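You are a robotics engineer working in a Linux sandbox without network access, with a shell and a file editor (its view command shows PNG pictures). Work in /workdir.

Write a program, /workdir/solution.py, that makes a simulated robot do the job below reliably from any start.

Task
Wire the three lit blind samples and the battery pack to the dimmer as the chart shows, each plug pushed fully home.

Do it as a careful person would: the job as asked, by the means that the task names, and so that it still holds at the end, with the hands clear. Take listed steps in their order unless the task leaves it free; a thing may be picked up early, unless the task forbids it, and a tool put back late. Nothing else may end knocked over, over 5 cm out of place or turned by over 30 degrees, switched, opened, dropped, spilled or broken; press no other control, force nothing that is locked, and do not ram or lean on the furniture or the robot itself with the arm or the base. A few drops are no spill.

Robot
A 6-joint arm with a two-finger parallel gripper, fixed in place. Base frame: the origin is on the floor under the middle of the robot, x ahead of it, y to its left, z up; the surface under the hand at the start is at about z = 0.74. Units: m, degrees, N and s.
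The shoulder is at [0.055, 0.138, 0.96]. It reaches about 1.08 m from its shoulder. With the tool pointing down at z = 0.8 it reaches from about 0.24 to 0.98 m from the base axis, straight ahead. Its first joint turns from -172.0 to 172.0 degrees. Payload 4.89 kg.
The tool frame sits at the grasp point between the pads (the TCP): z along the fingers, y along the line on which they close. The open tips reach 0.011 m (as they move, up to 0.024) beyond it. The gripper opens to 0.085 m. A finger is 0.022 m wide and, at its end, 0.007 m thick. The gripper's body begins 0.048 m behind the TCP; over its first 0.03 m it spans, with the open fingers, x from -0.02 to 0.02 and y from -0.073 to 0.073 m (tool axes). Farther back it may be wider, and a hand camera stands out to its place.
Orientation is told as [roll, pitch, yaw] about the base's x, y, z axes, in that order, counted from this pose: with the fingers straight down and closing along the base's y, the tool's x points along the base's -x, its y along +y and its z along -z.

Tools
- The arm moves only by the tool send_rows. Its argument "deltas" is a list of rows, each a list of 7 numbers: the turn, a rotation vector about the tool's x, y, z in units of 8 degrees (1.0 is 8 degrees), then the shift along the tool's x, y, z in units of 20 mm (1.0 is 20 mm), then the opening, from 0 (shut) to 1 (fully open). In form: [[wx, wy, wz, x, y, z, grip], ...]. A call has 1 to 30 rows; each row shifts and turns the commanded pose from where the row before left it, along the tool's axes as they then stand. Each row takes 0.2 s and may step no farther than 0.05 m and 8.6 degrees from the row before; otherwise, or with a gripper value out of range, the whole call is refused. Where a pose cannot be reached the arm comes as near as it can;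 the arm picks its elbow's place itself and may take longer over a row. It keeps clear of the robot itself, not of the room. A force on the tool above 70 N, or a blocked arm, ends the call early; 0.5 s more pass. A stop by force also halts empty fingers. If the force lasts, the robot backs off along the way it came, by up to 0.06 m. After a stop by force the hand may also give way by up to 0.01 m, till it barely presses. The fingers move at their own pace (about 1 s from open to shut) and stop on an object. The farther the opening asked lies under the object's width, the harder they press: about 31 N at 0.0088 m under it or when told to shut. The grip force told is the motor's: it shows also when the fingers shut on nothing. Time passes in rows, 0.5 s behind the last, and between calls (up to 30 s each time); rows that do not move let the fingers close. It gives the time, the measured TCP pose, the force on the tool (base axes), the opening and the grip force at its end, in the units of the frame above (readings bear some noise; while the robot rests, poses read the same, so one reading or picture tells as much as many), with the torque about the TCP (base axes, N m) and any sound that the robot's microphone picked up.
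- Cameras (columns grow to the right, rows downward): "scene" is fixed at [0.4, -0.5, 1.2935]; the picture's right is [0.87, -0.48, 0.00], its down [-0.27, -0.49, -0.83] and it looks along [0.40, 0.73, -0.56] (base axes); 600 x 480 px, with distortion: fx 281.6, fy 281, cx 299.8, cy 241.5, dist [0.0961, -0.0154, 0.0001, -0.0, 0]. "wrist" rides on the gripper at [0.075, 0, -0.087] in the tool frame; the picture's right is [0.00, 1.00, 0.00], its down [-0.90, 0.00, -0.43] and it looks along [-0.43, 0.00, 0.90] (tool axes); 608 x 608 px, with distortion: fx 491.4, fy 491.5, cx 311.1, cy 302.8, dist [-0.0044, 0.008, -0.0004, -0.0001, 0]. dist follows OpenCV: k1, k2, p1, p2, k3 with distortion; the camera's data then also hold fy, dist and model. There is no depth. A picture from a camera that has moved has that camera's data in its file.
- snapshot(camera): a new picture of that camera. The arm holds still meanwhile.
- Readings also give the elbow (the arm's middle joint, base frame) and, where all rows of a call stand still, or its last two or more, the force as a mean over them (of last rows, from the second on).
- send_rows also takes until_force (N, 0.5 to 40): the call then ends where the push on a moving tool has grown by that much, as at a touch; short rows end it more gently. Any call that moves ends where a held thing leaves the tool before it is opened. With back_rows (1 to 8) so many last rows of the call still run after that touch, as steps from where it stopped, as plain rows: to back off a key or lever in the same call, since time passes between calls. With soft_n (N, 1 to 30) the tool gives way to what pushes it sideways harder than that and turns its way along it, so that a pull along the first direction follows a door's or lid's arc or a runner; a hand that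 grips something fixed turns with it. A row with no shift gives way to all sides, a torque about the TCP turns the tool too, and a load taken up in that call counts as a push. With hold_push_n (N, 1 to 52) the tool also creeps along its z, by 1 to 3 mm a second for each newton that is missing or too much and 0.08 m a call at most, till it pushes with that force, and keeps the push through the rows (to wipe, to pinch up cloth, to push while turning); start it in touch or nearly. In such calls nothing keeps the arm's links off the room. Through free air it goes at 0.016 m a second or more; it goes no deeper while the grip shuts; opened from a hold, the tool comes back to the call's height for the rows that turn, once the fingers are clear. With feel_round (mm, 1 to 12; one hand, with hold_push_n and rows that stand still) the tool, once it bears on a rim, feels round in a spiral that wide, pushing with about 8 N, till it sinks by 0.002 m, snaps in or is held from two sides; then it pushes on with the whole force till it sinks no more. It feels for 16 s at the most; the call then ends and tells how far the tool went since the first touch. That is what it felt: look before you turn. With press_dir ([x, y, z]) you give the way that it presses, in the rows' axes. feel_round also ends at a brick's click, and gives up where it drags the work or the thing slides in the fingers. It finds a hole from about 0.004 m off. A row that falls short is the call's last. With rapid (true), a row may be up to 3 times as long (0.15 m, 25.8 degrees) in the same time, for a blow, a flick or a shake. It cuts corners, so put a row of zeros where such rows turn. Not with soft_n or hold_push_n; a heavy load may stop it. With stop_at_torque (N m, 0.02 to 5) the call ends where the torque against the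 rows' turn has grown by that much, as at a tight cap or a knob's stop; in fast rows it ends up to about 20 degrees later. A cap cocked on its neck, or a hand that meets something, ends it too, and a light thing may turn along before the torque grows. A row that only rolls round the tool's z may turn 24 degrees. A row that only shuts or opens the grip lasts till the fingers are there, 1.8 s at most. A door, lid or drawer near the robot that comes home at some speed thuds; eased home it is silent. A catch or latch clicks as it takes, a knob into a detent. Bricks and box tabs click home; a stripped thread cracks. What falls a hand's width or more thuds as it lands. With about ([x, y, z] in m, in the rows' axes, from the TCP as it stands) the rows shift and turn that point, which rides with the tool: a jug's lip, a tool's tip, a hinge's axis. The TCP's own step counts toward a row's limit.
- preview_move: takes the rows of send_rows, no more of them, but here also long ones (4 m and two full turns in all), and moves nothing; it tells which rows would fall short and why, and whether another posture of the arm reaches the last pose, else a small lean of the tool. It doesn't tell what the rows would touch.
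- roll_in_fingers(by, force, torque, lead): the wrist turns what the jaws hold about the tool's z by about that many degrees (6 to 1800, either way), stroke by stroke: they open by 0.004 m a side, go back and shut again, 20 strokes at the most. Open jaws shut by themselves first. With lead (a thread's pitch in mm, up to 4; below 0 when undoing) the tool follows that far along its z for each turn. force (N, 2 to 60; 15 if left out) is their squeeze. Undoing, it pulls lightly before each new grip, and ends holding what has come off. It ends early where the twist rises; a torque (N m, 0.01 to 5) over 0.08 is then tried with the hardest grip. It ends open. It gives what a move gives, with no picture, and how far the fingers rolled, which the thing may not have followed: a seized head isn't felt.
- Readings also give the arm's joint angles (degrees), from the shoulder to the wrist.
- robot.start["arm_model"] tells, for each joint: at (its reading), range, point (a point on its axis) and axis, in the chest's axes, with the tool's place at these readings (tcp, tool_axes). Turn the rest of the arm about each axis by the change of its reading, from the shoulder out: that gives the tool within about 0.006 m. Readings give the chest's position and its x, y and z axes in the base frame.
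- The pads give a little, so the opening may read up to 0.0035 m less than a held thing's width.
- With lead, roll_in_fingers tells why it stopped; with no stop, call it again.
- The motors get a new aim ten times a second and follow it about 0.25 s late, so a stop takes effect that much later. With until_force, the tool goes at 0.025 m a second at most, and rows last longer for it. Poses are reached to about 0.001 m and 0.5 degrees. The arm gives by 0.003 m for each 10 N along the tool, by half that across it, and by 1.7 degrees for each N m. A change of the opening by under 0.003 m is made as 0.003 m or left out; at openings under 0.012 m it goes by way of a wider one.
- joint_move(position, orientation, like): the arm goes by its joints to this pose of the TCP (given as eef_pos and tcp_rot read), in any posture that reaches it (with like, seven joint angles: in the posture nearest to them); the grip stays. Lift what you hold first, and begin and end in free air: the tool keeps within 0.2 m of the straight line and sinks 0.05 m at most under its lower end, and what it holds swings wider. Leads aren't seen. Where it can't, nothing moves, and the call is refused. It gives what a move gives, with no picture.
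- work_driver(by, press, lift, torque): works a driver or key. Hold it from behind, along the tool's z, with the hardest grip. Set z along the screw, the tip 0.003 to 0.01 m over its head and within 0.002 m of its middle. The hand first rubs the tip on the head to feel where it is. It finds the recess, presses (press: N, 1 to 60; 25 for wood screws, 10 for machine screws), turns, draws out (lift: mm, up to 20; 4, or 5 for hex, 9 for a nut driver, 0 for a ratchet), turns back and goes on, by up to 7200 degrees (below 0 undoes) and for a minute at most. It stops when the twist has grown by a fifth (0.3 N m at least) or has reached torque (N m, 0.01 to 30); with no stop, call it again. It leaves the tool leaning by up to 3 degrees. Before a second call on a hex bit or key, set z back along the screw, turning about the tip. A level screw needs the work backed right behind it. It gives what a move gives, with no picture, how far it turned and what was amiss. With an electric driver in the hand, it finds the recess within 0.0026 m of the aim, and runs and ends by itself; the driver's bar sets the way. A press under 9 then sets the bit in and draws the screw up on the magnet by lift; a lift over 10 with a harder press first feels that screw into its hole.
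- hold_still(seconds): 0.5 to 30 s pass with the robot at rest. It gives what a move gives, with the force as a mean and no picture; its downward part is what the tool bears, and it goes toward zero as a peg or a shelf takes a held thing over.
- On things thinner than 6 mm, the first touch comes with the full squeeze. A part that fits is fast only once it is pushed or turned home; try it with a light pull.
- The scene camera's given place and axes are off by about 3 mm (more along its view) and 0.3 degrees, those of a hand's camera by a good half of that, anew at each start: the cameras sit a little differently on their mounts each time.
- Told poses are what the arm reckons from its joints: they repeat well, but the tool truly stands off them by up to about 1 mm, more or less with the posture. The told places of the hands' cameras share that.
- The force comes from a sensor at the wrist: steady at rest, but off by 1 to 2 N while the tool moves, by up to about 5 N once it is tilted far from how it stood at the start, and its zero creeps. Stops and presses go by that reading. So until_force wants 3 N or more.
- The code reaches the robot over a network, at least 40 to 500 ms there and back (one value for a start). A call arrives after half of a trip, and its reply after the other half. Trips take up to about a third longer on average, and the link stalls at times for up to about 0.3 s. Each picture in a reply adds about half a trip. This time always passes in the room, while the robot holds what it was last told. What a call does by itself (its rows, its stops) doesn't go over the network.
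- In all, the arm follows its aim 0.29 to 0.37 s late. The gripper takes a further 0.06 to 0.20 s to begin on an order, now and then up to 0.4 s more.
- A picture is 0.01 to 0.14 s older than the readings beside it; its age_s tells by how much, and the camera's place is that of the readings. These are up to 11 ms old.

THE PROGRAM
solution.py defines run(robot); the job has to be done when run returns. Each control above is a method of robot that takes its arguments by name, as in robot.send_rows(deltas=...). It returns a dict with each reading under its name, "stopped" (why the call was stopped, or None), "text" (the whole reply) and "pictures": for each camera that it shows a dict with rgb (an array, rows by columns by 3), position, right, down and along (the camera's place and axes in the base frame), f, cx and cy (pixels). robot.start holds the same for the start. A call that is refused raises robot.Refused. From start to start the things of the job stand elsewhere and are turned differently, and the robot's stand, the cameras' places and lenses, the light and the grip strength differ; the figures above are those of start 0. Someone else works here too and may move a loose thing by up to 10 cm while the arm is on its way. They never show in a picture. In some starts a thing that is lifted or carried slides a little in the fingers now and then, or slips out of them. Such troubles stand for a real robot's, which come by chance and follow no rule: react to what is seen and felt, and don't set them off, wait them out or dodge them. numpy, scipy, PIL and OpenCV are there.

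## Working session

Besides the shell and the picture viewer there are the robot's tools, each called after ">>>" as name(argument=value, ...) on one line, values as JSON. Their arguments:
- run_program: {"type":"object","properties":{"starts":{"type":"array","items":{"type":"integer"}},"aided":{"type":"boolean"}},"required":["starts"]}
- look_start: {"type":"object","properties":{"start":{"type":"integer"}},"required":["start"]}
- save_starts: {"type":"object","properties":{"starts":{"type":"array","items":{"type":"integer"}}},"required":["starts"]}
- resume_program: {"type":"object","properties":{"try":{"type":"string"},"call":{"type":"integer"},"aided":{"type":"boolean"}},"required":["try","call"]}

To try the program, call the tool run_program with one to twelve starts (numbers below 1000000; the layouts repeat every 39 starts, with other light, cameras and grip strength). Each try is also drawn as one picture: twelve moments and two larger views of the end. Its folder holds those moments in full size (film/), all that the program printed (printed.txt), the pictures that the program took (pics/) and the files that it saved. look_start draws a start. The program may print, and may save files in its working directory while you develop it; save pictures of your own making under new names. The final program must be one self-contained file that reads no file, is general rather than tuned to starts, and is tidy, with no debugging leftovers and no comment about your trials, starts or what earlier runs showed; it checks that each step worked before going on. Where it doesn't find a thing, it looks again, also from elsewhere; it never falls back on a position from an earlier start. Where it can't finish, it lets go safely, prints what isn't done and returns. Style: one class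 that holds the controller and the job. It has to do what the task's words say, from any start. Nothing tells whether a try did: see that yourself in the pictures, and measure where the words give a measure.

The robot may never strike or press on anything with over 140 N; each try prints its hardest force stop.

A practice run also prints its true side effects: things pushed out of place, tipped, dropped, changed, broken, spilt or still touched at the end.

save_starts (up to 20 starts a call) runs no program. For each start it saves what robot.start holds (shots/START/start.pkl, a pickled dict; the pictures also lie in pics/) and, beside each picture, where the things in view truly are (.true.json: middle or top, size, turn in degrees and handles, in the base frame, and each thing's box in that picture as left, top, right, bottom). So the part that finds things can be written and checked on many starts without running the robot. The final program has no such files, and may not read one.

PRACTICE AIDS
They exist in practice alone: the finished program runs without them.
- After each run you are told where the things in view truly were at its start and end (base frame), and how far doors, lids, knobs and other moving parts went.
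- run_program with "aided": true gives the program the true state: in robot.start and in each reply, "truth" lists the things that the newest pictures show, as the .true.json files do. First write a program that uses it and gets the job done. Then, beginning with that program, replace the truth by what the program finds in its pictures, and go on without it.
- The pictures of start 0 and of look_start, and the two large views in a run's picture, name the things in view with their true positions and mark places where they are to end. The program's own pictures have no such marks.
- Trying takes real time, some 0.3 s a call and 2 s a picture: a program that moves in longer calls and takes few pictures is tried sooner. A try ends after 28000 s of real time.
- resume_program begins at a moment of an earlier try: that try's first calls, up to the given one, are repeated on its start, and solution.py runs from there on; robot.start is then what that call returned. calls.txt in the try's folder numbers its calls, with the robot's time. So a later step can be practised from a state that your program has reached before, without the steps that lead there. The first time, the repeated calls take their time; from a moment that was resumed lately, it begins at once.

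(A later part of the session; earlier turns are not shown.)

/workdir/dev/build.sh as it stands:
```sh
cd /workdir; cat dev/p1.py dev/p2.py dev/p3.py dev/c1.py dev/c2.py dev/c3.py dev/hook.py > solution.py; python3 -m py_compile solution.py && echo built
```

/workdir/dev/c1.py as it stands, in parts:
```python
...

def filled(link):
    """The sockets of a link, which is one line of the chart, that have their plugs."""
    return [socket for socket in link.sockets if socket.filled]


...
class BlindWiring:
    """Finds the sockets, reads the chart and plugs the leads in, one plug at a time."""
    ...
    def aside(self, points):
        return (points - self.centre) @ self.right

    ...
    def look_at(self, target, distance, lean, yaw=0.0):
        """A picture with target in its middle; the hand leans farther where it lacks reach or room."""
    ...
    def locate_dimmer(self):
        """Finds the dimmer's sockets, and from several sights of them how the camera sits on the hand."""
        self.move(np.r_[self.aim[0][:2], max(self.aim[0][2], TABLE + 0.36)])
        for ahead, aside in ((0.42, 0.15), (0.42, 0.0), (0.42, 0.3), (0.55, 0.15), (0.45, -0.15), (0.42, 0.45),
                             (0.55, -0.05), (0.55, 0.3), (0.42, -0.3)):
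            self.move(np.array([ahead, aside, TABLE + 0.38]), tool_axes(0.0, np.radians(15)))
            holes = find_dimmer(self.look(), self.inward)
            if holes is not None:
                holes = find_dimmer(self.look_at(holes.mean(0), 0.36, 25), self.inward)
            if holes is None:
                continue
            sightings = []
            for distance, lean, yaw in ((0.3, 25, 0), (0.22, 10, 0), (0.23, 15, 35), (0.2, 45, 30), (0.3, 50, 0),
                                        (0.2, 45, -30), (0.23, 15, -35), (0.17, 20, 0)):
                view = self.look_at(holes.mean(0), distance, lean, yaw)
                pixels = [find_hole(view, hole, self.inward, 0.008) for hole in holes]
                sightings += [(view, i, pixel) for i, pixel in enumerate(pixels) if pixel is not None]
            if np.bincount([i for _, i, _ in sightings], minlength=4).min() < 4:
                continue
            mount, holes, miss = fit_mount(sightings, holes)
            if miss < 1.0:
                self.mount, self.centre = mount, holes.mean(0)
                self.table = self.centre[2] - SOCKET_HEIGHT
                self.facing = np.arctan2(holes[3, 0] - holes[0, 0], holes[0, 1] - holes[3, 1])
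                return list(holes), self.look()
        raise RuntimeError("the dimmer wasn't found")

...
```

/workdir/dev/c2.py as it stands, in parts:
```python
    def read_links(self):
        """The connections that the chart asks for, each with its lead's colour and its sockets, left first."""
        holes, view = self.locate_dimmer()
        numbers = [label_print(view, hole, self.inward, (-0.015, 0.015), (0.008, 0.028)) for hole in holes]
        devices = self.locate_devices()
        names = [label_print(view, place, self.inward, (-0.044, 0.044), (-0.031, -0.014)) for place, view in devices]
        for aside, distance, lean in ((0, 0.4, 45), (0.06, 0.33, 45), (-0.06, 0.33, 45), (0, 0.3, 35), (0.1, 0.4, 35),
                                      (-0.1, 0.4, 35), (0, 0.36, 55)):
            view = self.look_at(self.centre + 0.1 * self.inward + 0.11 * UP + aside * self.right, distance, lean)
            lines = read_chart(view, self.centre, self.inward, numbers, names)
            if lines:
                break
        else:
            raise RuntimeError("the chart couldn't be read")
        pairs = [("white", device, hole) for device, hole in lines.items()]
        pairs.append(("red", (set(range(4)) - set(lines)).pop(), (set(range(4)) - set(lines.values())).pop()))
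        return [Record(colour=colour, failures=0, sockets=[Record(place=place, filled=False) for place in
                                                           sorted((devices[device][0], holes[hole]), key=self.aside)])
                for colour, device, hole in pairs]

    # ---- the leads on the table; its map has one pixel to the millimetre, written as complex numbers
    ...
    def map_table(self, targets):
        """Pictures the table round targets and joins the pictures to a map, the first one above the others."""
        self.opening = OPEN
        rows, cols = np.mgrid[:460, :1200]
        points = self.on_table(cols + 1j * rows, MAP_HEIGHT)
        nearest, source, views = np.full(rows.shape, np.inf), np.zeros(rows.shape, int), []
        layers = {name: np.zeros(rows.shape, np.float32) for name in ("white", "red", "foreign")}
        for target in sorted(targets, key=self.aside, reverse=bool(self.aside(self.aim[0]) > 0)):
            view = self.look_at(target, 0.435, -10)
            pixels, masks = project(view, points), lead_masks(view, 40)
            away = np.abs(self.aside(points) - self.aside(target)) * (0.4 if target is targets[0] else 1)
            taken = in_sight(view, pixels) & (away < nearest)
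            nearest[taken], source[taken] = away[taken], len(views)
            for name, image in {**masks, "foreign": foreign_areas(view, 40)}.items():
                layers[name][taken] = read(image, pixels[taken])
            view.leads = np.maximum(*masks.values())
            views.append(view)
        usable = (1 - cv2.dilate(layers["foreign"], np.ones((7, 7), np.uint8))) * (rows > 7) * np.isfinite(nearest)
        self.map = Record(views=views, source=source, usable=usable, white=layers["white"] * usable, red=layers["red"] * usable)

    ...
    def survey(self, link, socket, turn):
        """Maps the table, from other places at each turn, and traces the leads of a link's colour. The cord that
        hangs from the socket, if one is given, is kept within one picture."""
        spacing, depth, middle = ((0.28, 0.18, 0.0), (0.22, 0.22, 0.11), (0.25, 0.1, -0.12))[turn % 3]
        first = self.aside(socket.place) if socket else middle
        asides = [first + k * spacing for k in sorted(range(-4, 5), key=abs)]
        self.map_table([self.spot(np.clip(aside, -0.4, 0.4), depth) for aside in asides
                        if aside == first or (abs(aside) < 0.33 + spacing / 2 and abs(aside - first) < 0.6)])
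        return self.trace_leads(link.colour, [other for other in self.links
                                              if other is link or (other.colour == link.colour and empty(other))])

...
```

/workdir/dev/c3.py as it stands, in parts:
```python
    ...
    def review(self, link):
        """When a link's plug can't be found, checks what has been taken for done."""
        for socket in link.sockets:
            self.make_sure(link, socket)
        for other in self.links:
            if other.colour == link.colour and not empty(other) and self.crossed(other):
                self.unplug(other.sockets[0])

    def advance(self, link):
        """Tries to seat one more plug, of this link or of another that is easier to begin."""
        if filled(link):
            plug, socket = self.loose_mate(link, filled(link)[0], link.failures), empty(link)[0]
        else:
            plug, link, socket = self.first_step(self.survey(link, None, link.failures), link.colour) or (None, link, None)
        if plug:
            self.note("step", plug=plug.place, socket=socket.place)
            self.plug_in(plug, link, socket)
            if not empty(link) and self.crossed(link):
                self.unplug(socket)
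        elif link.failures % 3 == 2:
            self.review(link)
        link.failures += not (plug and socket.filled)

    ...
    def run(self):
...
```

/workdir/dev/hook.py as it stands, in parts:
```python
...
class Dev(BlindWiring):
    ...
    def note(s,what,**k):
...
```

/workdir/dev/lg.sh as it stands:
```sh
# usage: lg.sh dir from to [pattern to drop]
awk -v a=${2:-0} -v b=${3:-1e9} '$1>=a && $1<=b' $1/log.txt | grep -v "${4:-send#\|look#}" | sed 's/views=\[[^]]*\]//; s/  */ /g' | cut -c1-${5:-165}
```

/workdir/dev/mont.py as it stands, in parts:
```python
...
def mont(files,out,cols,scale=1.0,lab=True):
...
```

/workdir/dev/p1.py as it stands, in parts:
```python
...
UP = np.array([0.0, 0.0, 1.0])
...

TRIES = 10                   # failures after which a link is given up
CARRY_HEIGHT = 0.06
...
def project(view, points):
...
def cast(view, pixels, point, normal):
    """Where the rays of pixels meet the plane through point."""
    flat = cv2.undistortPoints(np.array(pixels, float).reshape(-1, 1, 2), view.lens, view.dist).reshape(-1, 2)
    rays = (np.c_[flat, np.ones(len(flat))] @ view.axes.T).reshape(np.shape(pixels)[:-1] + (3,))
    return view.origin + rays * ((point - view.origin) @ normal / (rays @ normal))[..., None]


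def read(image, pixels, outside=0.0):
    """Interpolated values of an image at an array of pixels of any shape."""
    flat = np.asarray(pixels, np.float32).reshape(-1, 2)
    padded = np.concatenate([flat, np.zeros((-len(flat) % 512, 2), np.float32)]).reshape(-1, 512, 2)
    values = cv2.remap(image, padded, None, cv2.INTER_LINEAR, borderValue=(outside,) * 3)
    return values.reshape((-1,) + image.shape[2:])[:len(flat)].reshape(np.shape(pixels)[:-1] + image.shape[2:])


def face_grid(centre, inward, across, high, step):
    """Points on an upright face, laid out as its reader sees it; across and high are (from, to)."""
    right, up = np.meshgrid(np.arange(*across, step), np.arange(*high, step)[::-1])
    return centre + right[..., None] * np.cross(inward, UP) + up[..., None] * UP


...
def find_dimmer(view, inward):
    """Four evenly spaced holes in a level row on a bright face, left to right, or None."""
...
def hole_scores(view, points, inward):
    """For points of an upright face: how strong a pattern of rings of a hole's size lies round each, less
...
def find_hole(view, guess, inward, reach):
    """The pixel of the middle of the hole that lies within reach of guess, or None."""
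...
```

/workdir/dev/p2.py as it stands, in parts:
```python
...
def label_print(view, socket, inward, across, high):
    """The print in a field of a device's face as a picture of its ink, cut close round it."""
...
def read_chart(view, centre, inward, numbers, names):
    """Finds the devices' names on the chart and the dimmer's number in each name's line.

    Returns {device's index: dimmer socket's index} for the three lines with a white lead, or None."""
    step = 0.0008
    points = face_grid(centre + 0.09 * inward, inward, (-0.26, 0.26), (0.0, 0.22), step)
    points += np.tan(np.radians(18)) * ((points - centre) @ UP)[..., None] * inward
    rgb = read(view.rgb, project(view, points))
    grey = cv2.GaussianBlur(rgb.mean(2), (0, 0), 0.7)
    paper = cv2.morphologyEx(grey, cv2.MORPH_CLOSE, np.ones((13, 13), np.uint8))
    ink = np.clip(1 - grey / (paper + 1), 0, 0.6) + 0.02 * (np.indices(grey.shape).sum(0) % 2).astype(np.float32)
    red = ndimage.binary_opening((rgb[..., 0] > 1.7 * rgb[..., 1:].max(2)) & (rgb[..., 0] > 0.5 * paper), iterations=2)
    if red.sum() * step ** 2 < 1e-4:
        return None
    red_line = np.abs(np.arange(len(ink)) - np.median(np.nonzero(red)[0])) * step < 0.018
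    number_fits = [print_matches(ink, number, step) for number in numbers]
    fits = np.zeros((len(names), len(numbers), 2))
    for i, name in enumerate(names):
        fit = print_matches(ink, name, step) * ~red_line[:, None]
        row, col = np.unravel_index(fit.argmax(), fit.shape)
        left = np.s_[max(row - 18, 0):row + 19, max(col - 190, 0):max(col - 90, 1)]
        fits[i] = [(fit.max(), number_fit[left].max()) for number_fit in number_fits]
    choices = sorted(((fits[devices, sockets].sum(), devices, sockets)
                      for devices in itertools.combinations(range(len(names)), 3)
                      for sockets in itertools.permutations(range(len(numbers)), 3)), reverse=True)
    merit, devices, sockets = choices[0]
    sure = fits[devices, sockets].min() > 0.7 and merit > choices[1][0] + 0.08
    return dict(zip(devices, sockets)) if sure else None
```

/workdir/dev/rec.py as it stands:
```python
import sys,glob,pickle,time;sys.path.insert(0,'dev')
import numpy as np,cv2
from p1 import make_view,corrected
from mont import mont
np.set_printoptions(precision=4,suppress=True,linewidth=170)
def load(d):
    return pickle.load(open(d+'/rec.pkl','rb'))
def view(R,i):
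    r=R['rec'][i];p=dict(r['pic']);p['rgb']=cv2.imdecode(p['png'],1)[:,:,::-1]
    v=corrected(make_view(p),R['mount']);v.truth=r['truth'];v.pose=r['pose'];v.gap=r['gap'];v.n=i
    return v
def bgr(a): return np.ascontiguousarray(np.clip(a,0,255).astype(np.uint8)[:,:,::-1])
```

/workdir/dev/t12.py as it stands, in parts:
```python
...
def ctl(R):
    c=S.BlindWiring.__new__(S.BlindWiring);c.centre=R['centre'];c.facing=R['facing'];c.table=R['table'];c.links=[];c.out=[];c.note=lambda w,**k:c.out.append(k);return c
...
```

```bash
cd /workdir; sh dev/lg.sh runs/012_start35 60 1000 'send#\|look#\|PUSH\|HELD\|SLIP\|TOUCH short=-' 130 | sed 's/ company.*//; s/ err_mm.*//'; python3 dev/sv.py runs/012_start35 60 800 4 0.45
```

```text
77.1 SURVEY colour=white doubt=[0.0, 0.0, 0.0, 0.0, 0.0, 3.4, 7.8] margins=[16.2, 35.1, 11.8]
77.1 STEP plug=[0.7814 0.0596 0.7466] socket=[0.8489 0.0715 0.7751]
87.2 INSPECT place=[0.7786 0.0596 0.7466] axes=[ 0.3 -0.1 -9.6] share=0.9919
87.2 CROWD areas=[0 0] overhung=False
137.0 SURVEY colour=white doubt=[0.0, 0.0, 0.0, 0.0, 0.0, 0.0, 10.2] margins=[8.7, 8.7, 34.9]
137.0 STEP plug=[ 0.7299 -0.0819 0.7466] socket=[ 0.8487 -0.1705 0.7752]
146.3 INSPECT place=[ 0.7282 -0.0823 0.7469] axes=[ 0.3 -0.1 -14.7] share=1.0
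146.3 CROWD areas=[0 0] overhung=False
194.2 SURVEY colour=white doubt=[0.0, 0.0, 0.0, 0.0, 0.0, 3.3] margins=[36.2]
206.2 SURVEY colour=white doubt=[0.0, 0.0, 0.0, 0.0] margins=[35.3, 34.7]
206.2 STEP plug=[ 0.7095 -0.046 0.7466] socket=[0.8489 0.0254 0.7751]
215.1 INSPECT place=[ 0.708 -0.0457 0.7469] axes=[0.5 0.1 4.4] share=1.0
215.1 CROWD areas=[0 0] overhung=False
270.7 SURVEY colour=white doubt=[0.0, 0.0, 0.0, 0.0] margins=[34.3, 34.9]
270.7 STEP plug=[0.7246 0.1038 0.7466] socket=[0.8487 0.2693 0.7755]
279.1 INSPECT place=[0.7228 0.1035 0.7468] axes=[ -0. -0.3 -14.2] share=1.0
279.1 CROWD areas=[0 0] overhung=False
290.6 FAULT drop3
324.3 SURVEY colour=white doubt=[0.0, 0.0, 0.0, 0.0] margins=[36.0, 35.1]
324.3 SURVEY colour=white doubt=[0.0, 0.0, 0.0, 0.0] margins=[36.0, 35.1]
324.3 FAULT wrong mate
324.3 STEP plug=[ 0.709 -0.1637 0.7466] socket=[0.8487 0.2693 0.7755]
334.3 INSPECT place=[ 0.7073 -0.1635 0.7463] axes=[ 0.2 -0.1 -38.3] share=1.0
334.3 CROWD areas=[58. 0.] overhung=False
346.1 FAULT slide
346.1 FAULT true slide [0.0004 0. 0.0008] 1.7027077205224013
397.2 SURVEY colour=white doubt=[0.0, 0.0, 0.0, 0.0, 9.0, 9.0] margins=[37.5, 22.3]
409.0 SURVEY colour=white doubt=[0.0, 0.0, 0.0, 0.0, 6.2, 7.0] margins=[37.5, 26.6]
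420.3 SURVEY colour=white doubt=[0.0, 0.0, 0.0, 0.0, 8.3, 9.9] margins=[36.1, 36.6]
456.6 SURVEY colour=white doubt=[0.0, 0.0, 0.7, 5.4] margins=[14.6, 14.6]
456.6 STEP plug=[0.7428 0.2793 0.7466] socket=[0.8487 0.2693 0.7755]
465.9 INSPECT place=[0.7397 0.2762 0.7463] axes=[ 1.3 0. 42.8] share=0.5887
465.9 CROWD areas=[113. 175.] overhung=False
465.9 DRAW cost=22.1115 k=11 at=[0.6959 0.2361 0.7655] spot=[0.6691 0.2192 0.7401] yaw=-0.0853 flip=0.0 lean=0.0
502.9 SURVEY colour=white doubt=[0.0, 0.0, 0.0, 0.0] margins=[35.8, 36.2]
502.9 STEP plug=[0.7338 0.221 0.7466] socket=[0.8487 0.2693 0.7755]
512.2 INSPECT place=[0.7315 0.2209 0.7478] axes=[ 0.3 2.7 14.2] share=1.0
512.2 CROWD areas=[0 0] overhung=False
523.8 FAULT drop4
558.9 SEATED place=[0.8339 0.2713 0.7686] axes=[ 6.9 -63.4 -4.7] share=0.2564 out=0.0008
580.0 SEATED place=[0.8353 0.2697 0.765 ] axes=[ -4.3 -53.5 -8.4] share=0.225 out=-0.0006
592.9 SURVEY colour=white doubt=[0.0, 0.0, 0.0, 0.0, 10.0] margins=[36.3, 36.7]
592.9 STEP plug=[0.8243 0.2679 0.7466] socket=[0.8487 0.2693 0.7755]
602.7 INSPECT place=[0.8225 0.2678 0.7472] axes=[ 0.2 2.7 17.2] share=0.9917
602.7 CROWD areas=[0 0] overhung=False
649.8 SURVEY colour=white doubt=[0.0, 0.0, 0.0, 0.0, 10.3] margins=[35.9]
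661.1 SURVEY colour=white doubt=[0.0, 0.0, 9.9] margins=[36.3]
661.1 STEP plug=[0.7094 0.2704 0.7466] socket=[ 0.8488 -0.0207 0.7751]
670.1 INSPECT place=[0.7072 0.2701 0.7472] axes=[ 0.3 -0.1 16.7] share=1.0
670.1 CROWD areas=[0 0] overhung=False
682.1 FAULT drop1
706.1 SURVEY colour=white doubt=[0.0, 0.0, 8.9] margins=[36.2]
706.1 STEP plug=[0.6867 0.2631 0.7466] socket=[ 0.8488 -0.0207 0.7751]
715.4 INSPECT place=[0.6852 0.2629 0.7472] axes=[ 0.1 -0.2 15.6] share=1.0
715.4 CROWD areas=[0 0] overhung=False
727.8 FAULT drop2
761.8 SURVEY colour=white doubt=[0.0, 0.0, 6.2, 9.3, 10.0, 10.0] margins=[]
771.2 SEATED place=[ 0.8361 -0.0199 0.7806] axes=[ 0.3 0.2 24.1] share=0.1311 out=-0.0013
778.7 SEATED place=[ 0.8408 -0.3202 0.776 ] axes=[ 3. 37.1 1.8] share=0.3474 out=-0.007
783.1 SURVEY colour=white doubt=[0.0, 0.0, 0.0, 0.0] margins=[36.0]
787.4 SURVEY colour=white doubt=[0.0, 0.0, 0.0, 0.0] margins=[36.3]
798.5 SURVEY colour=white doubt=[0.0, 0.0, 9.1] margins=[35.6]
798.5 STEP plug=[0.6995 0.1258 0.7466] socket=[ 0.8488 -0.0207 0.7751]
806.3 INSPECT place=[0.6974 0.1249 0.7497] axes=[ 0.2 10.5 -6.9] share=1.0
806.3 CROWD areas=[81. 65.] overhung=False
812.9 TOUCH short=0.0065
827.9 SURVEY colour=white doubt=[0.0, 0.0, 8.9] margins=[35.3]
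827.9 STEP plug=[0.7 0.1243 0.7466] socket=[ 0.8488 -0.0207 0.7751]
827.9 DRAW cost=104.0 k=52 at=[0.4862 0.109 0.7655] spot=[ 0.4736 -0.1205 0.7401] yaw=47.2347 flip=0.0 lean=0.0
877.1 SURVEY colour=white doubt=[0.0, 0.0, 5.6, 6.4, 8.2, 9.1] margins=[]
887.2 SEATED place=[ 0.8354 -0.0193 0.7818] axes=[ 2.7 -0.6 32.2] share=0.0952 out=-0.0006
894.8 SEATED place=[ 0.8404 -0.3196 0.7767] axes=[ 3.8 36.3 7.9] share=0.3434 out=-0.0066
899.2 SURVEY colour=white doubt=[0.0, 0.0, 0.0, 1.3] margins=[35.8]
903.7 SURVEY colour=white doubt=[0.0, 0.0, 0.0, 0.0] margins=[36.2]
915.0 SURVEY colour=white doubt=[0.0, 0.0, 8.5] margins=[33.4]
915.0 STEP plug=[0.6349 0.0369 0.7466] socket=[ 0.8488 -0.0207 0.7751]
923.4 INSPECT place=[0.6345 0.0361 0.7466] axes=[ 0.4 -0.3 42.3] share=1.0
923.4 CROWD areas=[0 0] overhung=False
977.8 SURVEY colour=white doubt=[0.0, 1.5, 8.4] margins=[32.4]
977.8 STEP plug=[ 0.6483 -0.0694 0.7466] socket=[ 0.8478 -0.3206 0.7759]
986.1 INSPECT place=[ 0.6473 -0.0706 0.7466] axes=[-0. -0.4 57.2] share=0.9024
986.1 CROWD areas=[ 34. 331.] overhung=False
986.1 DRAW cost=14.0 k=7 at=[ 0.6145 -0.1118 0.7655] spot=[ 0.5537 -0.0956 0.7401] yaw=-0.0853 flip=0.0 lean=0.0
```

View /workdir/dev/a.png

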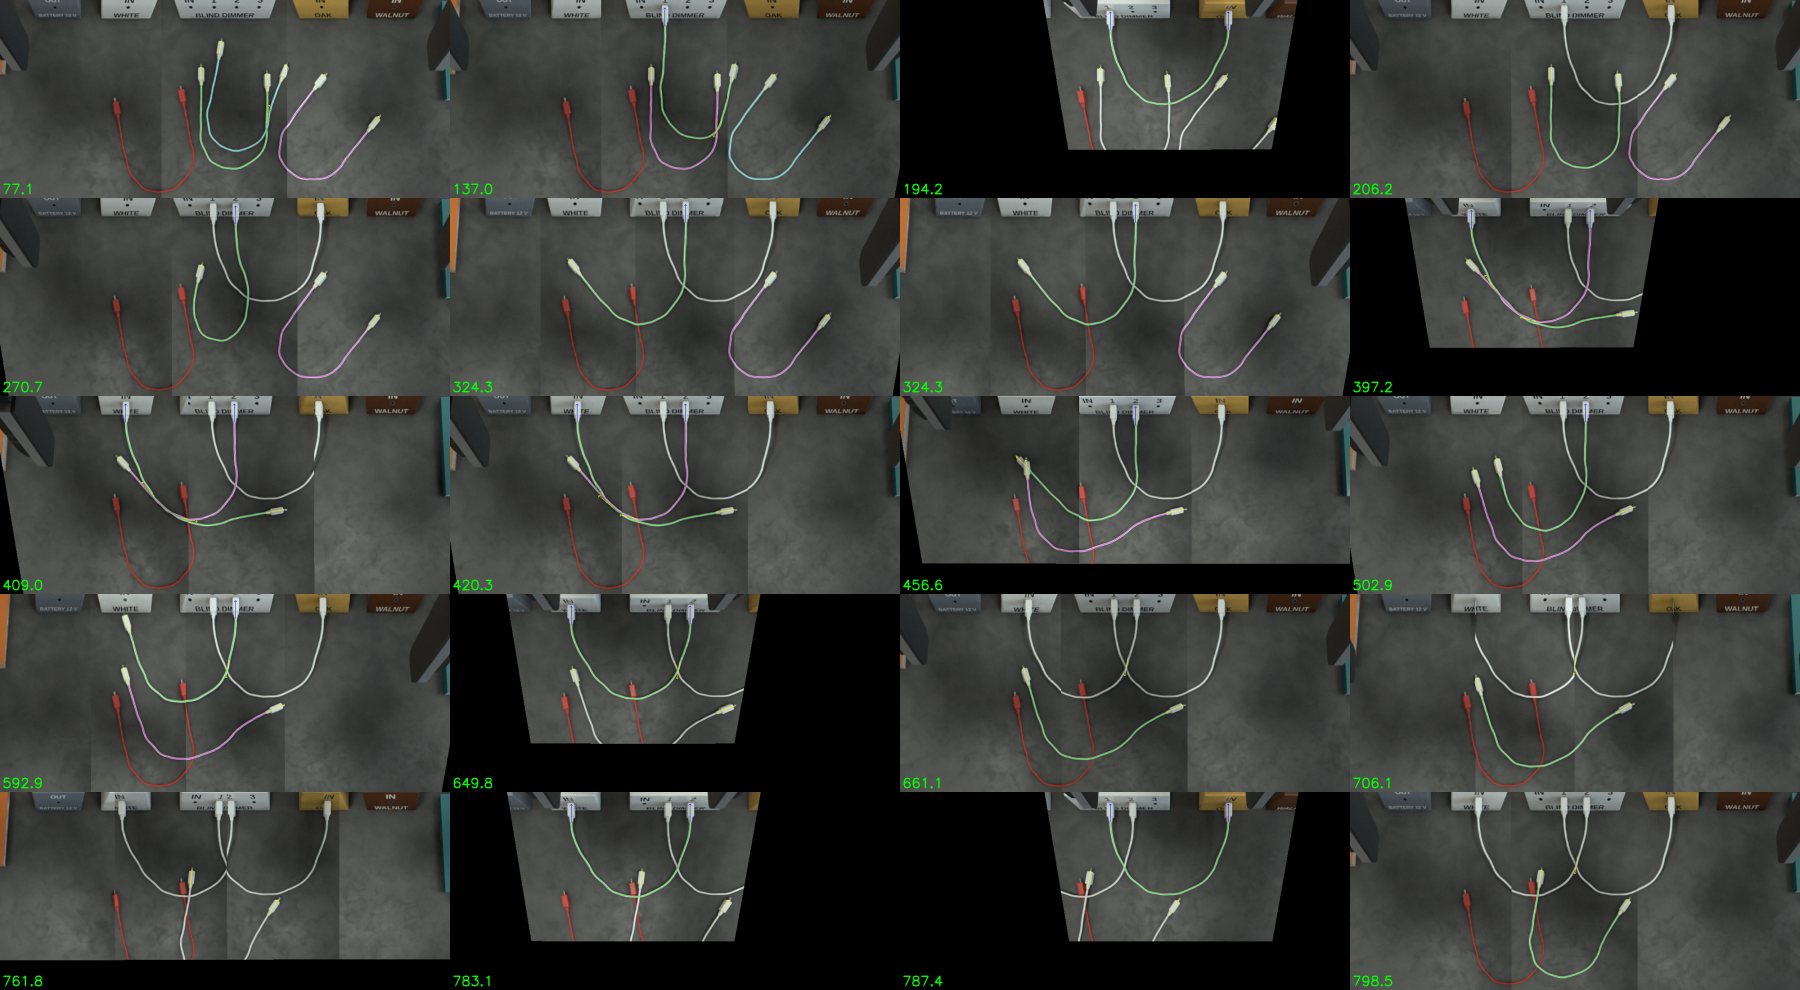

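```bash
cd /workdir && python3 - <<'E'
def sub(s,a,b):
    assert s.count(a)>=1,a
    return s.replace(a,b)
s=open('dev/c2.py').read()
s=sub(s,"((0.28, 0.18, 0.0), (0.22, 0.22, 0.11), (0.25, 0.1, -0.12))[turn % 3]","((0.28, 0.18, 0.0), (0.22, 0.22, 0.11), (0.2, 0.29, -0.1), (0.25, 0.16, -0.06))[turn % 4]")
s=sub(s,"np.mgrid[:460, :1200]","np.mgrid[:540, :1200]")
s=sub(s,'''        return [Record(colour=colour, failures=0, sockets=[Record(place=place, filled=False) for place in
                                                           sorted((devices[device][0], holes[hole]), key=self.aside)])
                for colour, device, hole in pairs]
''','''        return [new_link(colour, sorted((devices[device][0], holes[hole]), key=self.aside)) for colour, device, hole in pairs]
''')
open('dev/c2.py','w').write(s)
s=open('dev/c1.py').read()
s=sub(s,'''def filled(link):
    """The sockets of a link, which is one line of the chart, that have their plugs."""
''','''def new_link(colour, places):
    """One line of the chart: its lead's colour, its two sockets, and how often a try failed or found no plug."""
    return Record(colour=colour, sockets=[Record(place=place, filled=False) for place in places], failures=0, unseen=0)


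def filled(link):
''')
open('dev/c1.py','w').write(s)
s=open('dev/c3.py').read()
s=sub(s,'''        elif link.failures % 3 == 2:
            self.review(link)
''','''        else:
            link.unseen += 1
            if link.unseen % 3 == 0:
                self.review(link)
''')
open('dev/c3.py','w').write(s)
s=open('dev/p1.py').read()
s=sub(s,"TRIES = 10 ","TRIES = 15 ")
open('dev/p1.py','w').write(s)
E
sh dev/build.sh
cat > dev/t15.py <<'E'
from t12 import *
import json
C=[]
for f in sorted(glob.glob('shots/*/pics/*scene*.true.json')+glob.glob('shots/*/*scene*.true.json')):
    T=json.load(open(f));T=T if isinstance(T,list) else T.get('things',T)
    for t in T:
        if 'chart' in t['name']: C.append(t)
print(len(C),C[:2])
for d in sorted(glob.glob('runs/012*'))[:4]:
    R=load(d);c=ctl(R);rec=R['rec']
    di=max(i for i,r in enumerate(rec) if r['by'][0]=='locate_dimmer');ci=[i for i,r in enumerate(rec) if r['by'][:2]==['look_at','read_links']]
    socks=[s.place for l in R['links'] for s in l['sockets']];holes=sorted([p for p in socks if abs(c.aside(p))<.1],key=c.aside);devs=sorted([p for p in socks if abs(c.aside(p))>.1],key=c.aside)
    numbers=[S.label_print(view(R,di),h,c.inward,(-0.015,0.015),(0.008,0.028)) for h in holes]
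    ms=[i for i,r in enumerate(rec) if 'measure_socket' in r['by']]
    names=[]
    for p in devs:
        i=max(i for i in ms if abs(rec[i]['pose'][0][1]-p[1])<.06);names.append(S.label_print(view(R,i),p,c.inward,(-0.044,0.044),(-0.031,-0.014)))
    v=view(R,ci[0])
    print(d,len(ci),[(o,S.read_chart(v,c.centre+[o[0],o[1],0],c.inward,numbers,names)=={1:2,2:1,3:3}) for o in ((0,0),(-.1,0),(-.05,0),(.05,0),(0,.1),(0,-.1),(-.07,.07),(-.07,-.07))])
E
python3 dev/t15.py
```

```text
built
0 []
runs/012_start28 1 [((0, 0), True), ((-0.1, 0), True), ((-0.05, 0), True), ((0.05, 0), False), ((0, 0.1), False), ((0, -0.1), True), ((-0.07, 0.07), True), ((-0.07, -0.07), True)]
runs/012_start29 1 [((0, 0), True), ((-0.1, 0), True), ((-0.05, 0), True), ((0.05, 0), True), ((0, 0.1), True), ((0, -0.1), True), ((-0.07, 0.07), True), ((-0.07, -0.07), True)]
runs/012_start31 1 [((0, 0), True), ((-0.1, 0), False), ((-0.05, 0), True), ((0.05, 0), True), ((0, 0.1), True), ((0, -0.1), True), ((-0.07, 0.07), True), ((-0.07, -0.07), True)]
runs/012_start32 1 [((0, 0), True), ((-0.1, 0), False), ((-0.05, 0), True), ((0.05, 0), True), ((0, 0.1), False), ((0, -0.1), True), ((-0.07, 0.07), True), ((-0.07, -0.07), True)]
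```

```bash
cd /workdir && ls shots/3 shots/3/pics; grep -l chart shots/*/pics/*.true.json | wc -l; python3 - <<'E'
import json,glob
for f in sorted(glob.glob('shots/*/pics/*.true.json')):
    t=open(f).read()
    if 'chart' in t:
        T=json.loads(t);T=T if isinstance(T,list) else list(T.values())[0]
        print(f,[x for x in T if 'chart' in str(x)][:1])
E
sed -i "s/S.read_chart(v,c.centre+\[o\[0\],o\[1\],0\],c.inward,numbers,names)=={1:2,2:1,3:3}/(lambda r:r if r is None else r=={1:2,2:1,3:3})(S.read_chart(v,c.centre+[o[0],o[1],0],c.inward,numbers,names))/; s/\[:4\]:/:/" dev/t15.py; python3 dev/t15.py | sed 's/((*-*[0-9.]*, -*[0-9.]*), //g'
```

```text
shots/3:
pics
start.pkl

shots/3/pics:
000_scene.json
000_scene.png
000_scene.true.json
000_wrist.json
000_wrist.png
000_wrist.true.json
0
0 []
runs/012_start28 1 [True), True), True), None), None), True), True), True)]
runs/012_start29 1 [True), True), True), True), True), True), True), True)]
runs/012_start31 1 [True), None), True), True), True), True), True), True)]
runs/012_start32 1 [True), None), True), True), None), True), True), True)]
runs/012_start33 1 [True), None), True), None), True), True), True), True)]
runs/012_start34 1 [True), None), True), True), True), True), True), True)]
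runs/012_start35 1 [True), None), True), True), True), True), True), True)]
runs/012_start36 1 [True), None), True), True), True), True), True), True)]
```

```bash
cd /workdir && for d in runs/01[012]*; do echo -n "${d#runs/}:$(grep -c "look#.*'look_at', 'read_links'" $d/log.txt)/$(grep -c "look#.*locate_dimmer" $d/log.txt)/$(grep -c "look#.*locate_devices'" $d/log.txt)/$(grep -c "look#.*measure_socket" $d/log.txt) "; done; echo; cat > dev/t16.py <<'E'
from t12 import *
ims=[]
for d in sys.argv[1:]:
    R=load(d);rec=R['rec']
    for i,r in enumerate(rec):
        if r['by'][:2]==['look_at','read_links']:
            ims.append(bgr(view(R,i).rgb));print(d,[(t['centre'],t.get('yaw'),t.get('size')) for t in (r['truth'] or []) if 'chart' in t['name']],R['centre'])
mont(ims,'dev/a.png',4,0.6)
E
python3 dev/t16.py runs/011_start289 runs/012_start28 runs/012_start31 runs/012_start33
```

```text
010_start10:1/11/2/8 010_start12:1/11/2/8 010_start14:1/11/2/8 010_start4:1/11/2/8 010_start5:1/22/2/8 010_start6:1/11/2/8 010_start8:1/11/2/8 010_start9:1/11/2/8 011_start10046:1/11/2/8 011_start130:1/11/2/8 011_start1307:1/11/2/8 011_start1971:1/11/2/8 011_start273144:1/11/2/8 011_start289:1/21/2/8 011_start356:1/11/2/8 011_start39025:1/11/2/8 011_start3922:1/13/2/8 011_start446:1/11/2/8 011_start78065:1/11/2/8 011_start798:1/11/2/8 012_start28:1/11/2/8 012_start29:1/11/2/8 012_start31:1/11/2/8 012_start32:1/11/2/8 012_start33:1/11/2/8 012_start34:1/11/2/8 012_start35:1/11/2/8 012_start36:1/11/2/8 
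runs/011_start289 [([0.997, 0.052, 0.847], -100.0, [0.3, 0.163, 0.213])] [0.7995 0.0993 0.7752]
runs/012_start28 [([0.946, 0.004, 0.847], -99.0, [0.3, 0.163, 0.213])] [0.7482 0.1005 0.7746]
runs/012_start31 [([1.057, 0.255, 0.847], -81.0, [0.3, 0.163, 0.213])] [0.8489 0.1491 0.7751]
runs/012_start33 [([1.037, 0.148, 0.847], -93.0, [0.3, 0.163, 0.213])] [0.8499 0.1994 0.7763]
```

View /workdir/dev/a.png

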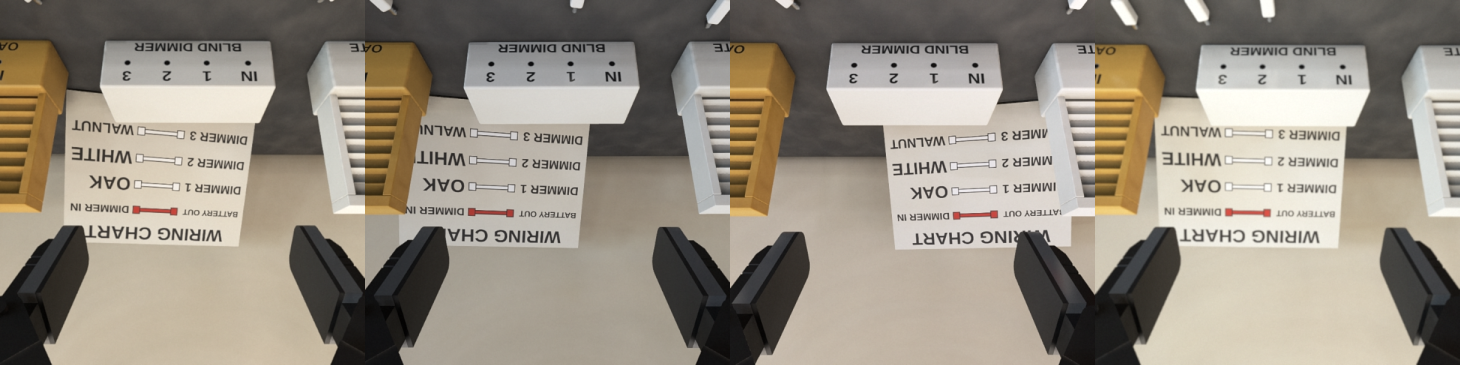

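```bash
cd /workdir && cat > dev/t17.py <<'E'
from t12 import *
ims=[]
inw=np.array([1.,0,0])
for d in sys.argv[1:]:
    R=load(d);rec=R['rec'];c=ctl(R);R['mount']=np.zeros(6)
    socks=[s.place for l in R['links'] for s in l['sockets']];true=np.array(sorted([p for p in socks if abs(c.aside(p))<.1],key=c.aside))
    I=[i for i,r in enumerate(rec) if 'locate_dimmer' in r['by']];print(d,true.mean(0),R['table'])
    for i in I[:13]:
        v=view(R,i)
        if rec[i]['by'][0]=='locate_dimmer' or rec[i-1]['by'][0]=='locate_dimmer':
            h=S.find_dimmer(v,inw);print(i,'find',None if h is None else ((h-true)*1e3).round(1).tolist());holes=h;ims.append(bgr(v.rgb))
        elif holes is not None:
            px=[S.find_hole(v,h,inw,.008) for h in holes];print(i,[None if p is None else (p-S.project(v,t)).round(1).tolist() for p,t in zip(px,true)])
mont(ims,'dev/a.png',4,0.6)
E
python3 dev/t17.py runs/011_start289 runs/010_start5 runs/011_start3922
```

```text
runs/011_start289 [0.7995 0.0993 0.7752] 0.7401680267302063
0 find [[0.0, 0.3, -0.2], [0.3, 0.3, -0.2], [0.5, 0.8, -0.1], [0.7, -0.0, -0.2]]
1 find [[20.0, -0.6, -0.2], [17.4, -0.1, -0.2], [17.2, -1.1, -0.1], [17.0, -2.7, -0.2]]
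2 [None, None, None, None]
3 [None, None, None, None]
4 [None, None, None, None]
5 [None, None, None, [3.5, -0.3]]
6 [[1.1, -0.3], [1.5, -0.5], [1.9, -0.5], [2.2, -0.7]]
7 [[1.3, 0.6], [1.9, -0.9], None, None]
8 [None, None, None, None]
9 [None, None, None, None]
10 find [[1.1, 1.2, -0.2], [0.9, 1.1, -0.2], [0.7, 0.3, -0.1], [0.5, 0.8, -0.2]]
11 find [[0.8, 0.6, -0.2], [-0.3, -0.4, -0.2], [-0.4, 1.7, -0.1], [-0.4, 1.7, -0.2]]
12 [[1.0, 0.2], [1.3, 0.1], [1.6, 0.1], [1.9, -0.1]]
runs/010_start5 [0.8487 0.1992 0.7757] 0.7407471517687197
0 find [[5.6, 0.4, -0.8], [5.8, -1.1, -0.7], [5.9, -0.6, -0.8], [6.0, -1.5, -0.7]]
1 find [[21.0, -1.7, -0.8], [18.6, -1.4, -0.7], [21.0, 0.8, -0.8], [21.0, -2.4, -0.7]]
2 [None, None, None, None]
3 [None, None, None, None]
4 [None, None, None, None]
5 [None, None, None, [1.3, 2.3]]
6 [[-1.4, 1.5], [-1.1, 1.4], [-0.5, 1.5], [-0.2, 1.4]]
7 [[-2.6, 1.9], [-1.0, 1.7], None, None]
8 [None, None, None, None]
9 [None, None, None, None]
10 find None
11 find [[5.3, -1.0, -0.8], [5.3, -1.1, -0.7], [5.2, -1.8, -0.8], [5.1, -2.6, -0.7]]
12 find [[2.3, -1.4, -0.8], [3.6, -0.7, -0.7], [2.6, -0.0, -0.8], [2.8, -0.7, -0.7]]
runs/011_start3922 [0.8489 0.0985 0.7759] 0.7409199017642446
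0 find [[0.8, -0.6, -1.1], [0.9, -1.6, -0.9], [1.2, -0.7, -0.8], [1.5, -1.3, -0.8]]
1 find None
2 find [[0.4, -1.8, -1.1], [0.5, -1.6, -0.9], [0.8, -0.8, -0.8], [1.1, -1.4, -0.8]]
3 find [[0.8, 1.7, -1.1], [0.8, 0.8, -0.9], [1.1, 2.2, -0.8], [1.3, -0.2, -0.8]]
4 [[1.7, -0.0], [2.0, 0.2], [1.7, 0.4], [1.5, 0.5]]
5 [[3.6, 0.3], [3.9, 0.4], [3.8, 0.8], [3.5, 1.0]]
6 [[2.5, -0.1], [3.1, 0.3], [3.6, 0.7], [3.9, 1.0]]
7 [[3.5, -0.4], [4.1, 0.1], [4.8, 0.4], [5.2, 0.5]]
8 [[1.8, 0.3], [1.8, 0.3], [1.6, 0.2], [1.1, 0.4]]
9 [[6.0, 1.3], [4.7, 1.3], [3.4, 1.5], [2.3, 1.6]]
10 [[4.3, 0.0], [4.0, -0.0], [3.4, 0.4], [2.9, 0.6]]
11 [[5.9, 0.9], [6.0, 1.3], [5.9, 1.4], [4.8, 1.8]]
12 find [[0.6, -0.0, -1.1], [-0.2, 1.7, -0.9], [-0.3, 2.7, -0.8], [0.0, 3.2, -0.8]]
```

View /workdir/dev/a.png

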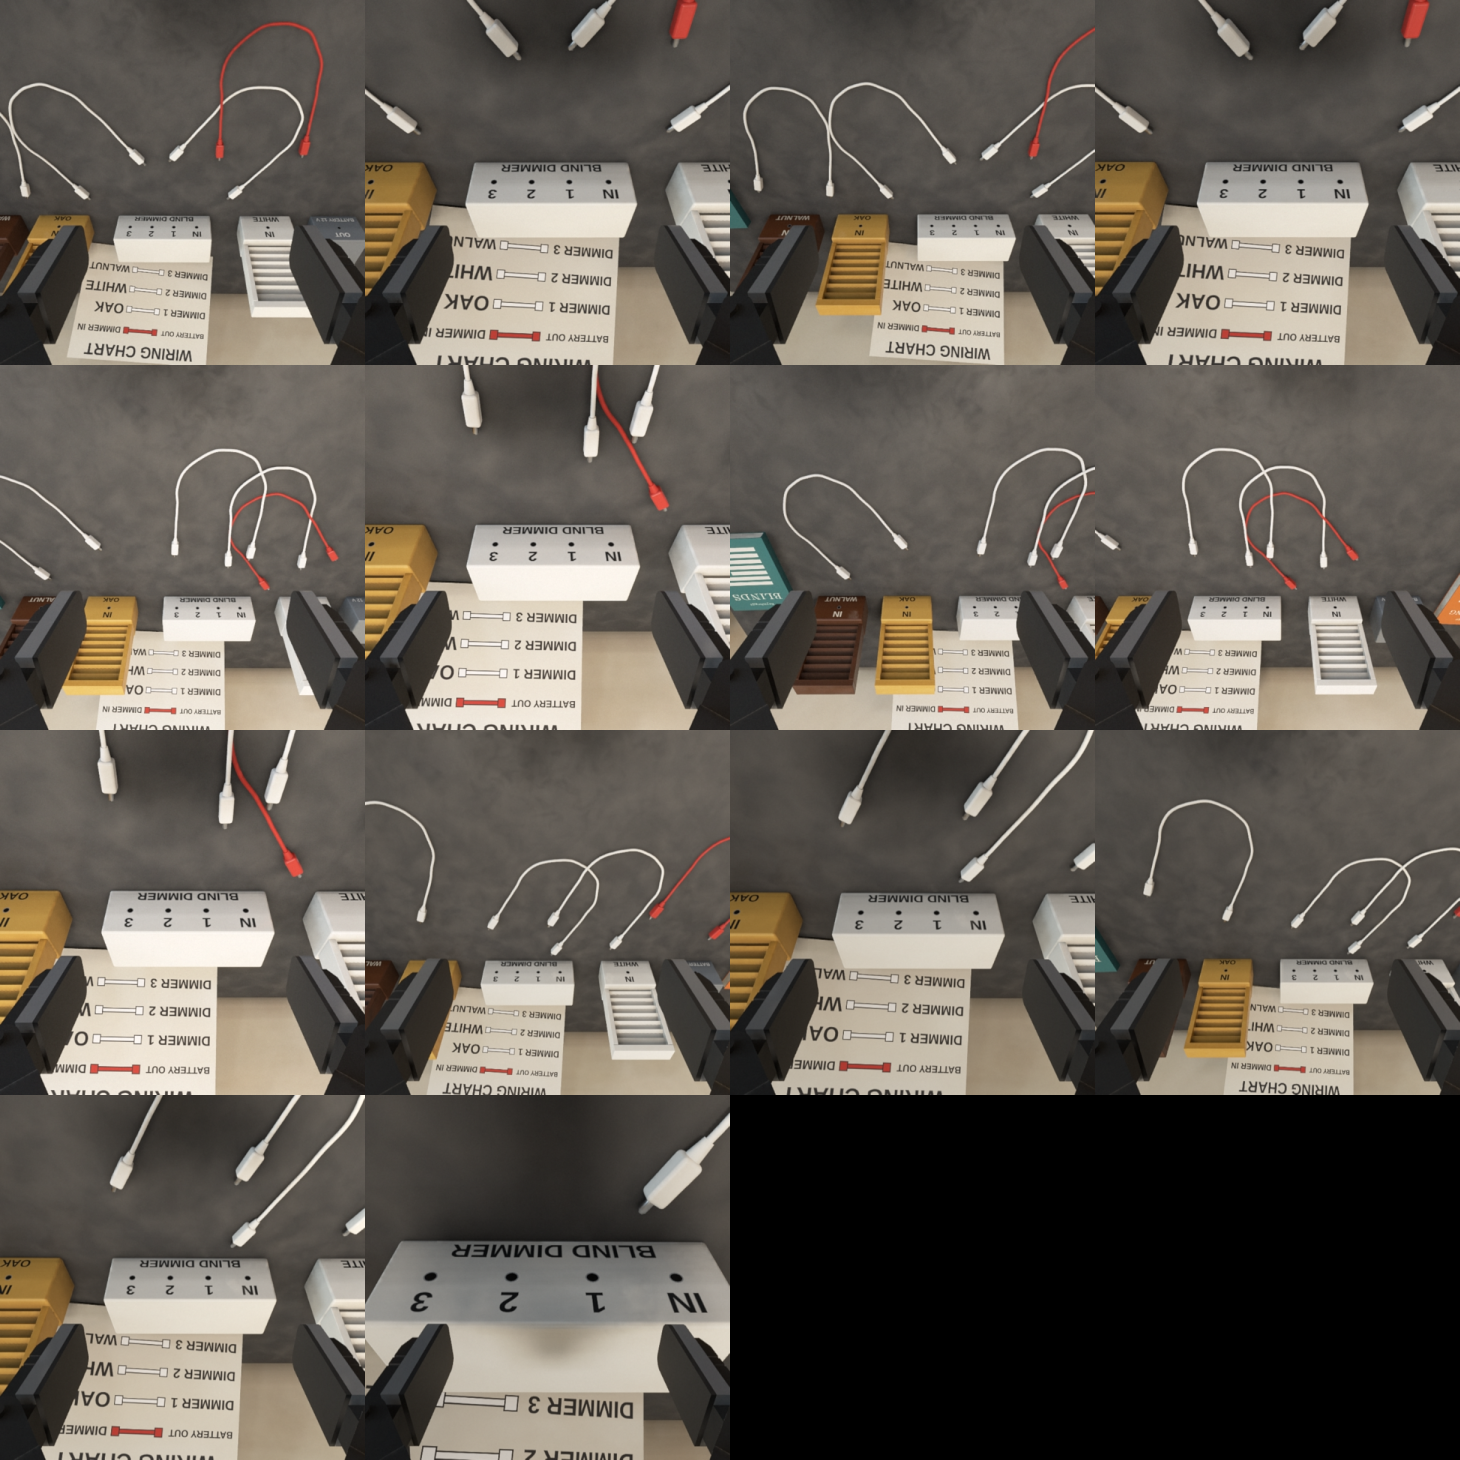

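```bash
cd /workdir && cat > dev/t18.py <<'E'
from t12 import *
inw=np.array([1.,0,0])
for d in sorted(glob.glob('runs/009*')+glob.glob('runs/01[012]*')):
    R=load(d);rec=R['rec'];c=ctl(R);R['mount']=np.zeros(6)
    socks=[s.place for l in R['links'] for s in l['sockets']];true=np.array(sorted([p for p in socks if abs(c.aside(p))<.1],key=c.aside))
    h0=S.find_dimmer(view(R,0),inw);v=view(R,1);out=[np.abs(h0-true).max()*1e3]
    for off in (0,.02,-.012):
        px=[S.find_hole(v,h+off*inw,inw,.022) for h in h0]
        out.append(99 if any(p is None for p in px) else np.abs(S.cast(v,px,h0[0],S.UP)-true).max()*1e3)
    sc=min(S.hole_scores(v,S.face_grid(t,inw,(-.004,.004),(-.004,.004),.0005),inw).max() for t in true)
    print(d[5:],np.round(out,1),round(sc,4),end=' | ')
E
python3 dev/t18.py
```

```text
009_start14 [5.2 3.5 3.4 3.6] 0.525 | 009_start15 [4.4 1.4 1.5 1.4] 0.5735 | 009_start3 [1.3 1.3 1.3 1.2] 0.5643 | 009_start5 [5.9 2.7 2.7 2.7] 0.4238 | 010_start10 [2.7 2.1 2.1 2.1] 0.5355 | 010_start12 [2.6 2.2 2.2 2.2] 0.4332 | 010_start14 [5.  3.3 3.3 3.3] 0.5352 | 010_start4 [4.7 3.8 3.8 3.8] 0.3345 | 010_start5 [6.  2.6 2.6 2.7] 0.4462 | 010_start6 [1.4 0.8 0.8 0.7] 0.565 | 010_start8 [2.4 1.8 1.8 1.8] 0.3405 | 010_start9 [4.2 2.9 3.  3. ] 0.4435 | 011_start10046 [3.  2.3 2.3 2.3] 0.5936 | 011_start130 [3.3 1.3 1.3 1.4] 0.5153 | 011_start1307 [5.1 2.9 2.8 2.9] 0.4539 | 011_start1971 [3.2 2.7 2.7 2.7] 0.6003 | 011_start273144 [1.3 1.5 1.6 1.6] 0.5232 | 011_start289 [0.8 0.9 0.9 0.9] 0.4405 | 011_start356 [1.8 0.9 0.8 0.9] 0.4557 | 011_start39025 [2.7 1.5 1.4 1.5] 0.5007 | 011_start3922 [1.6 1.1 1.1 1.1] 0.3988 | 011_start446 [2.7 1.6 1.5 1.6] 0.6367 | 011_start78065 [2.7 1.4 1.3 1.4] 0.4872 | 011_start798 [2.5 3.  3.1 3. ] 0.5414 | 012_start28 [1.2 0.8 0.8 0.8] 0.529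 | 012_start29 [3.  2.2 2.2 2.2] 0.6206 | 012_start31 [5.8 3.4 3.5 3.4] 0.4954 | 012_start32 [1.3 0.9 0.9 1. ] 0.4511 | 012_start33 [4.7 3.7 3.7 3.7] 0.2282 | 012_start34 [2.9 2.3 2.3 2.3] 0.4089 | 012_start35 [4.5 5.3 5.3 5.2] 0.4447 | 012_start36 [1.9 0.4 0.4 0.4] 0.3227 | 
```

```bash
cd /workdir && python3 - <<'E'
def sub(s,a,b):
    assert s.count(a)>=1,a
    return s.replace(a,b)
s=open('dev/c1.py').read()
s=sub(s,'''            if holes is not None:
                holes = find_dimmer(self.look_at(holes.mean(0), 0.36, 25), self.inward)
            if holes is None:
                continue
            sightings = []
''','''            if holes is None:
                continue
            view = self.look_at(holes.mean(0), 0.36, 25)
            pixels = [find_hole(view, hole, self.inward, 0.022) for hole in holes]
            if any(pixel is None for pixel in pixels):
                continue
            holes, sightings = cast(view, pixels, holes[0], UP), []
''')
open('dev/c1.py','w').write(s)
s=open('dev/p2.py').read()
s=sub(s,"(-0.26, 0.26)","(-0.3, 0.3)")
open('dev/p2.py','w').write(s)
E
cat > dev/final.sh <<'E'
cd /workdir; (cat dev/p1.py dev/p2.py dev/p3.py dev/c1.py dev/c2.py dev/c3.py | grep -v '^ *self\.note('; printf '\n\ndef run(robot):\n    BlindWiring(robot).run()\n') > ${1:-solution.py}; python3 -m py_compile ${1:-solution.py} && echo final built
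E
sh dev/final.sh /tmp/final.py; wc -l /tmp/final.py; awk 'length>120{print FILENAME":"FNR": "$0}' dev/p?.py dev/c?.py | grep -v "self.note"; cat dev/c?.py | grep -c note; python3 dev/t15.py | sed 's/((*-*[0-9.]*, -*[0-9.]*), //g'
```

```text
final built
1087 /tmp/final.py
dev/p3.py:8:     return {"white": g - 0.5 * np.abs(r - g) - 0.5 * np.abs(b - g), "red": r - g - 1.5 * np.maximum(g - b, 0), "grey": g}
dev/p3.py:120:     ranked = sorted((sum(costs[pair] for pair in pairs), pairs) for pairs in pairings(list(costs)) if len(pairs) <= count)
dev/p3.py:201:     weights = covered(grid((-0.019, 0.021), (-0.019, 0.019), (-0.0025,)), 0) + 20 * covered(parts[0][parts[0][:, 0] > 0], 4)
dev/c2.py:18:         return [new_link(colour, sorted((devices[device][0], holes[hole]), key=self.aside)) for colour, device, hole in pairs]
dev/c2.py:50:         self.map = Record(views=views, source=source, usable=usable, white=layers["white"] * usable, red=layers["red"] * usable)
dev/c2.py:68:             if not any(abs((point - other).real) < 10 and (point - other).imag < 18 or abs(sleeve - other) < 12 for other in seated):
dev/c2.py:69:                 place = cast(view, project(view, self.on_table(point, MAP_HEIGHT)), (self.table + PLUG_WIDTH / 2) * UP, UP)
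dev/c2.py:70:                 ends.append(Record(point=sleeve, angle=angle + np.pi, loose=1.0, doubt=30 * max(1.3 - score, 0), socket=None,
dev/c2.py:80:         count = sum(link.colour == colour and bool(empty(link)) for link in self.links) + sum(not empty(link) for link in links)
dev/c2.py:92:         spacing, depth, middle = ((0.28, 0.18, 0.0), (0.22, 0.22, 0.11), (0.2, 0.29, -0.1), (0.25, 0.16, -0.06))[turn % 4]
dev/c2.py:117:         leads = [(end, end.mate) for end in plugs if not end.mate.socket and self.aside(end.place) < self.aside(end.mate.place)]
dev/c2.py:120:             return sum(np.sum((plug.place - socket.place) ** 2) for lead, link in matches for plug, socket in zip(lead, link.sockets))
dev/c3.py:57:         place, axes, share = fit_plug(views, plug.colour, plug.place, plug.axes, [0.004, 0.004, 0.003, 0.15, 0.12, 0.15])
dev/c3.py:71:             areas.append(weights[self.depth(cast(view, pixels, self.table * UP, UP)) > 0.003].sum() if len(pixels) else 0)
dev/c3.py:83:         return [lean for lean in np.radians((25, 28, 31, 34, 37, 40)) if self.roomy(*self.seated_grip(socket, lean), AJAR, 0.0)]
dev/c3.py:140:                 place = np.r_[plug.cord[k, :2], self.table + 0.001 + FINGER_HALF * np.sin(lean)] - FINGER_TIP * axes[:, 2]
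dev/c3.py:240:         place, axes, share = fit_plug(views, link.colour, home, level_axes(self.facing), [0.004, 0.001, 0.001, 0.1, 0.03, 0.04])
dev/c3.py:285:             plug, link, socket = self.first_step(self.survey(link, None, link.failures), link.colour) or (None, link, None)
10
0 []
runs/012_start28 1 [True), True), True), None), None), True), True), True)]
runs/012_start29 1 [True), True), True), True), True), True), True), True)]
runs/012_start31 1 [True), None), True), True), True), True), True), True)]
runs/012_start32 1 [True), None), True), True), None), True), True), True)]
runs/012_start33 1 [True), None), True), None), True), True), True), True)]
runs/012_start34 1 [True), None), True), True), True), True), True), True)]
runs/012_start35 1 [True), None), True), True), True), True), True), True)]
runs/012_start36 1 [True), None), True), True), True), True), True), True)]
```

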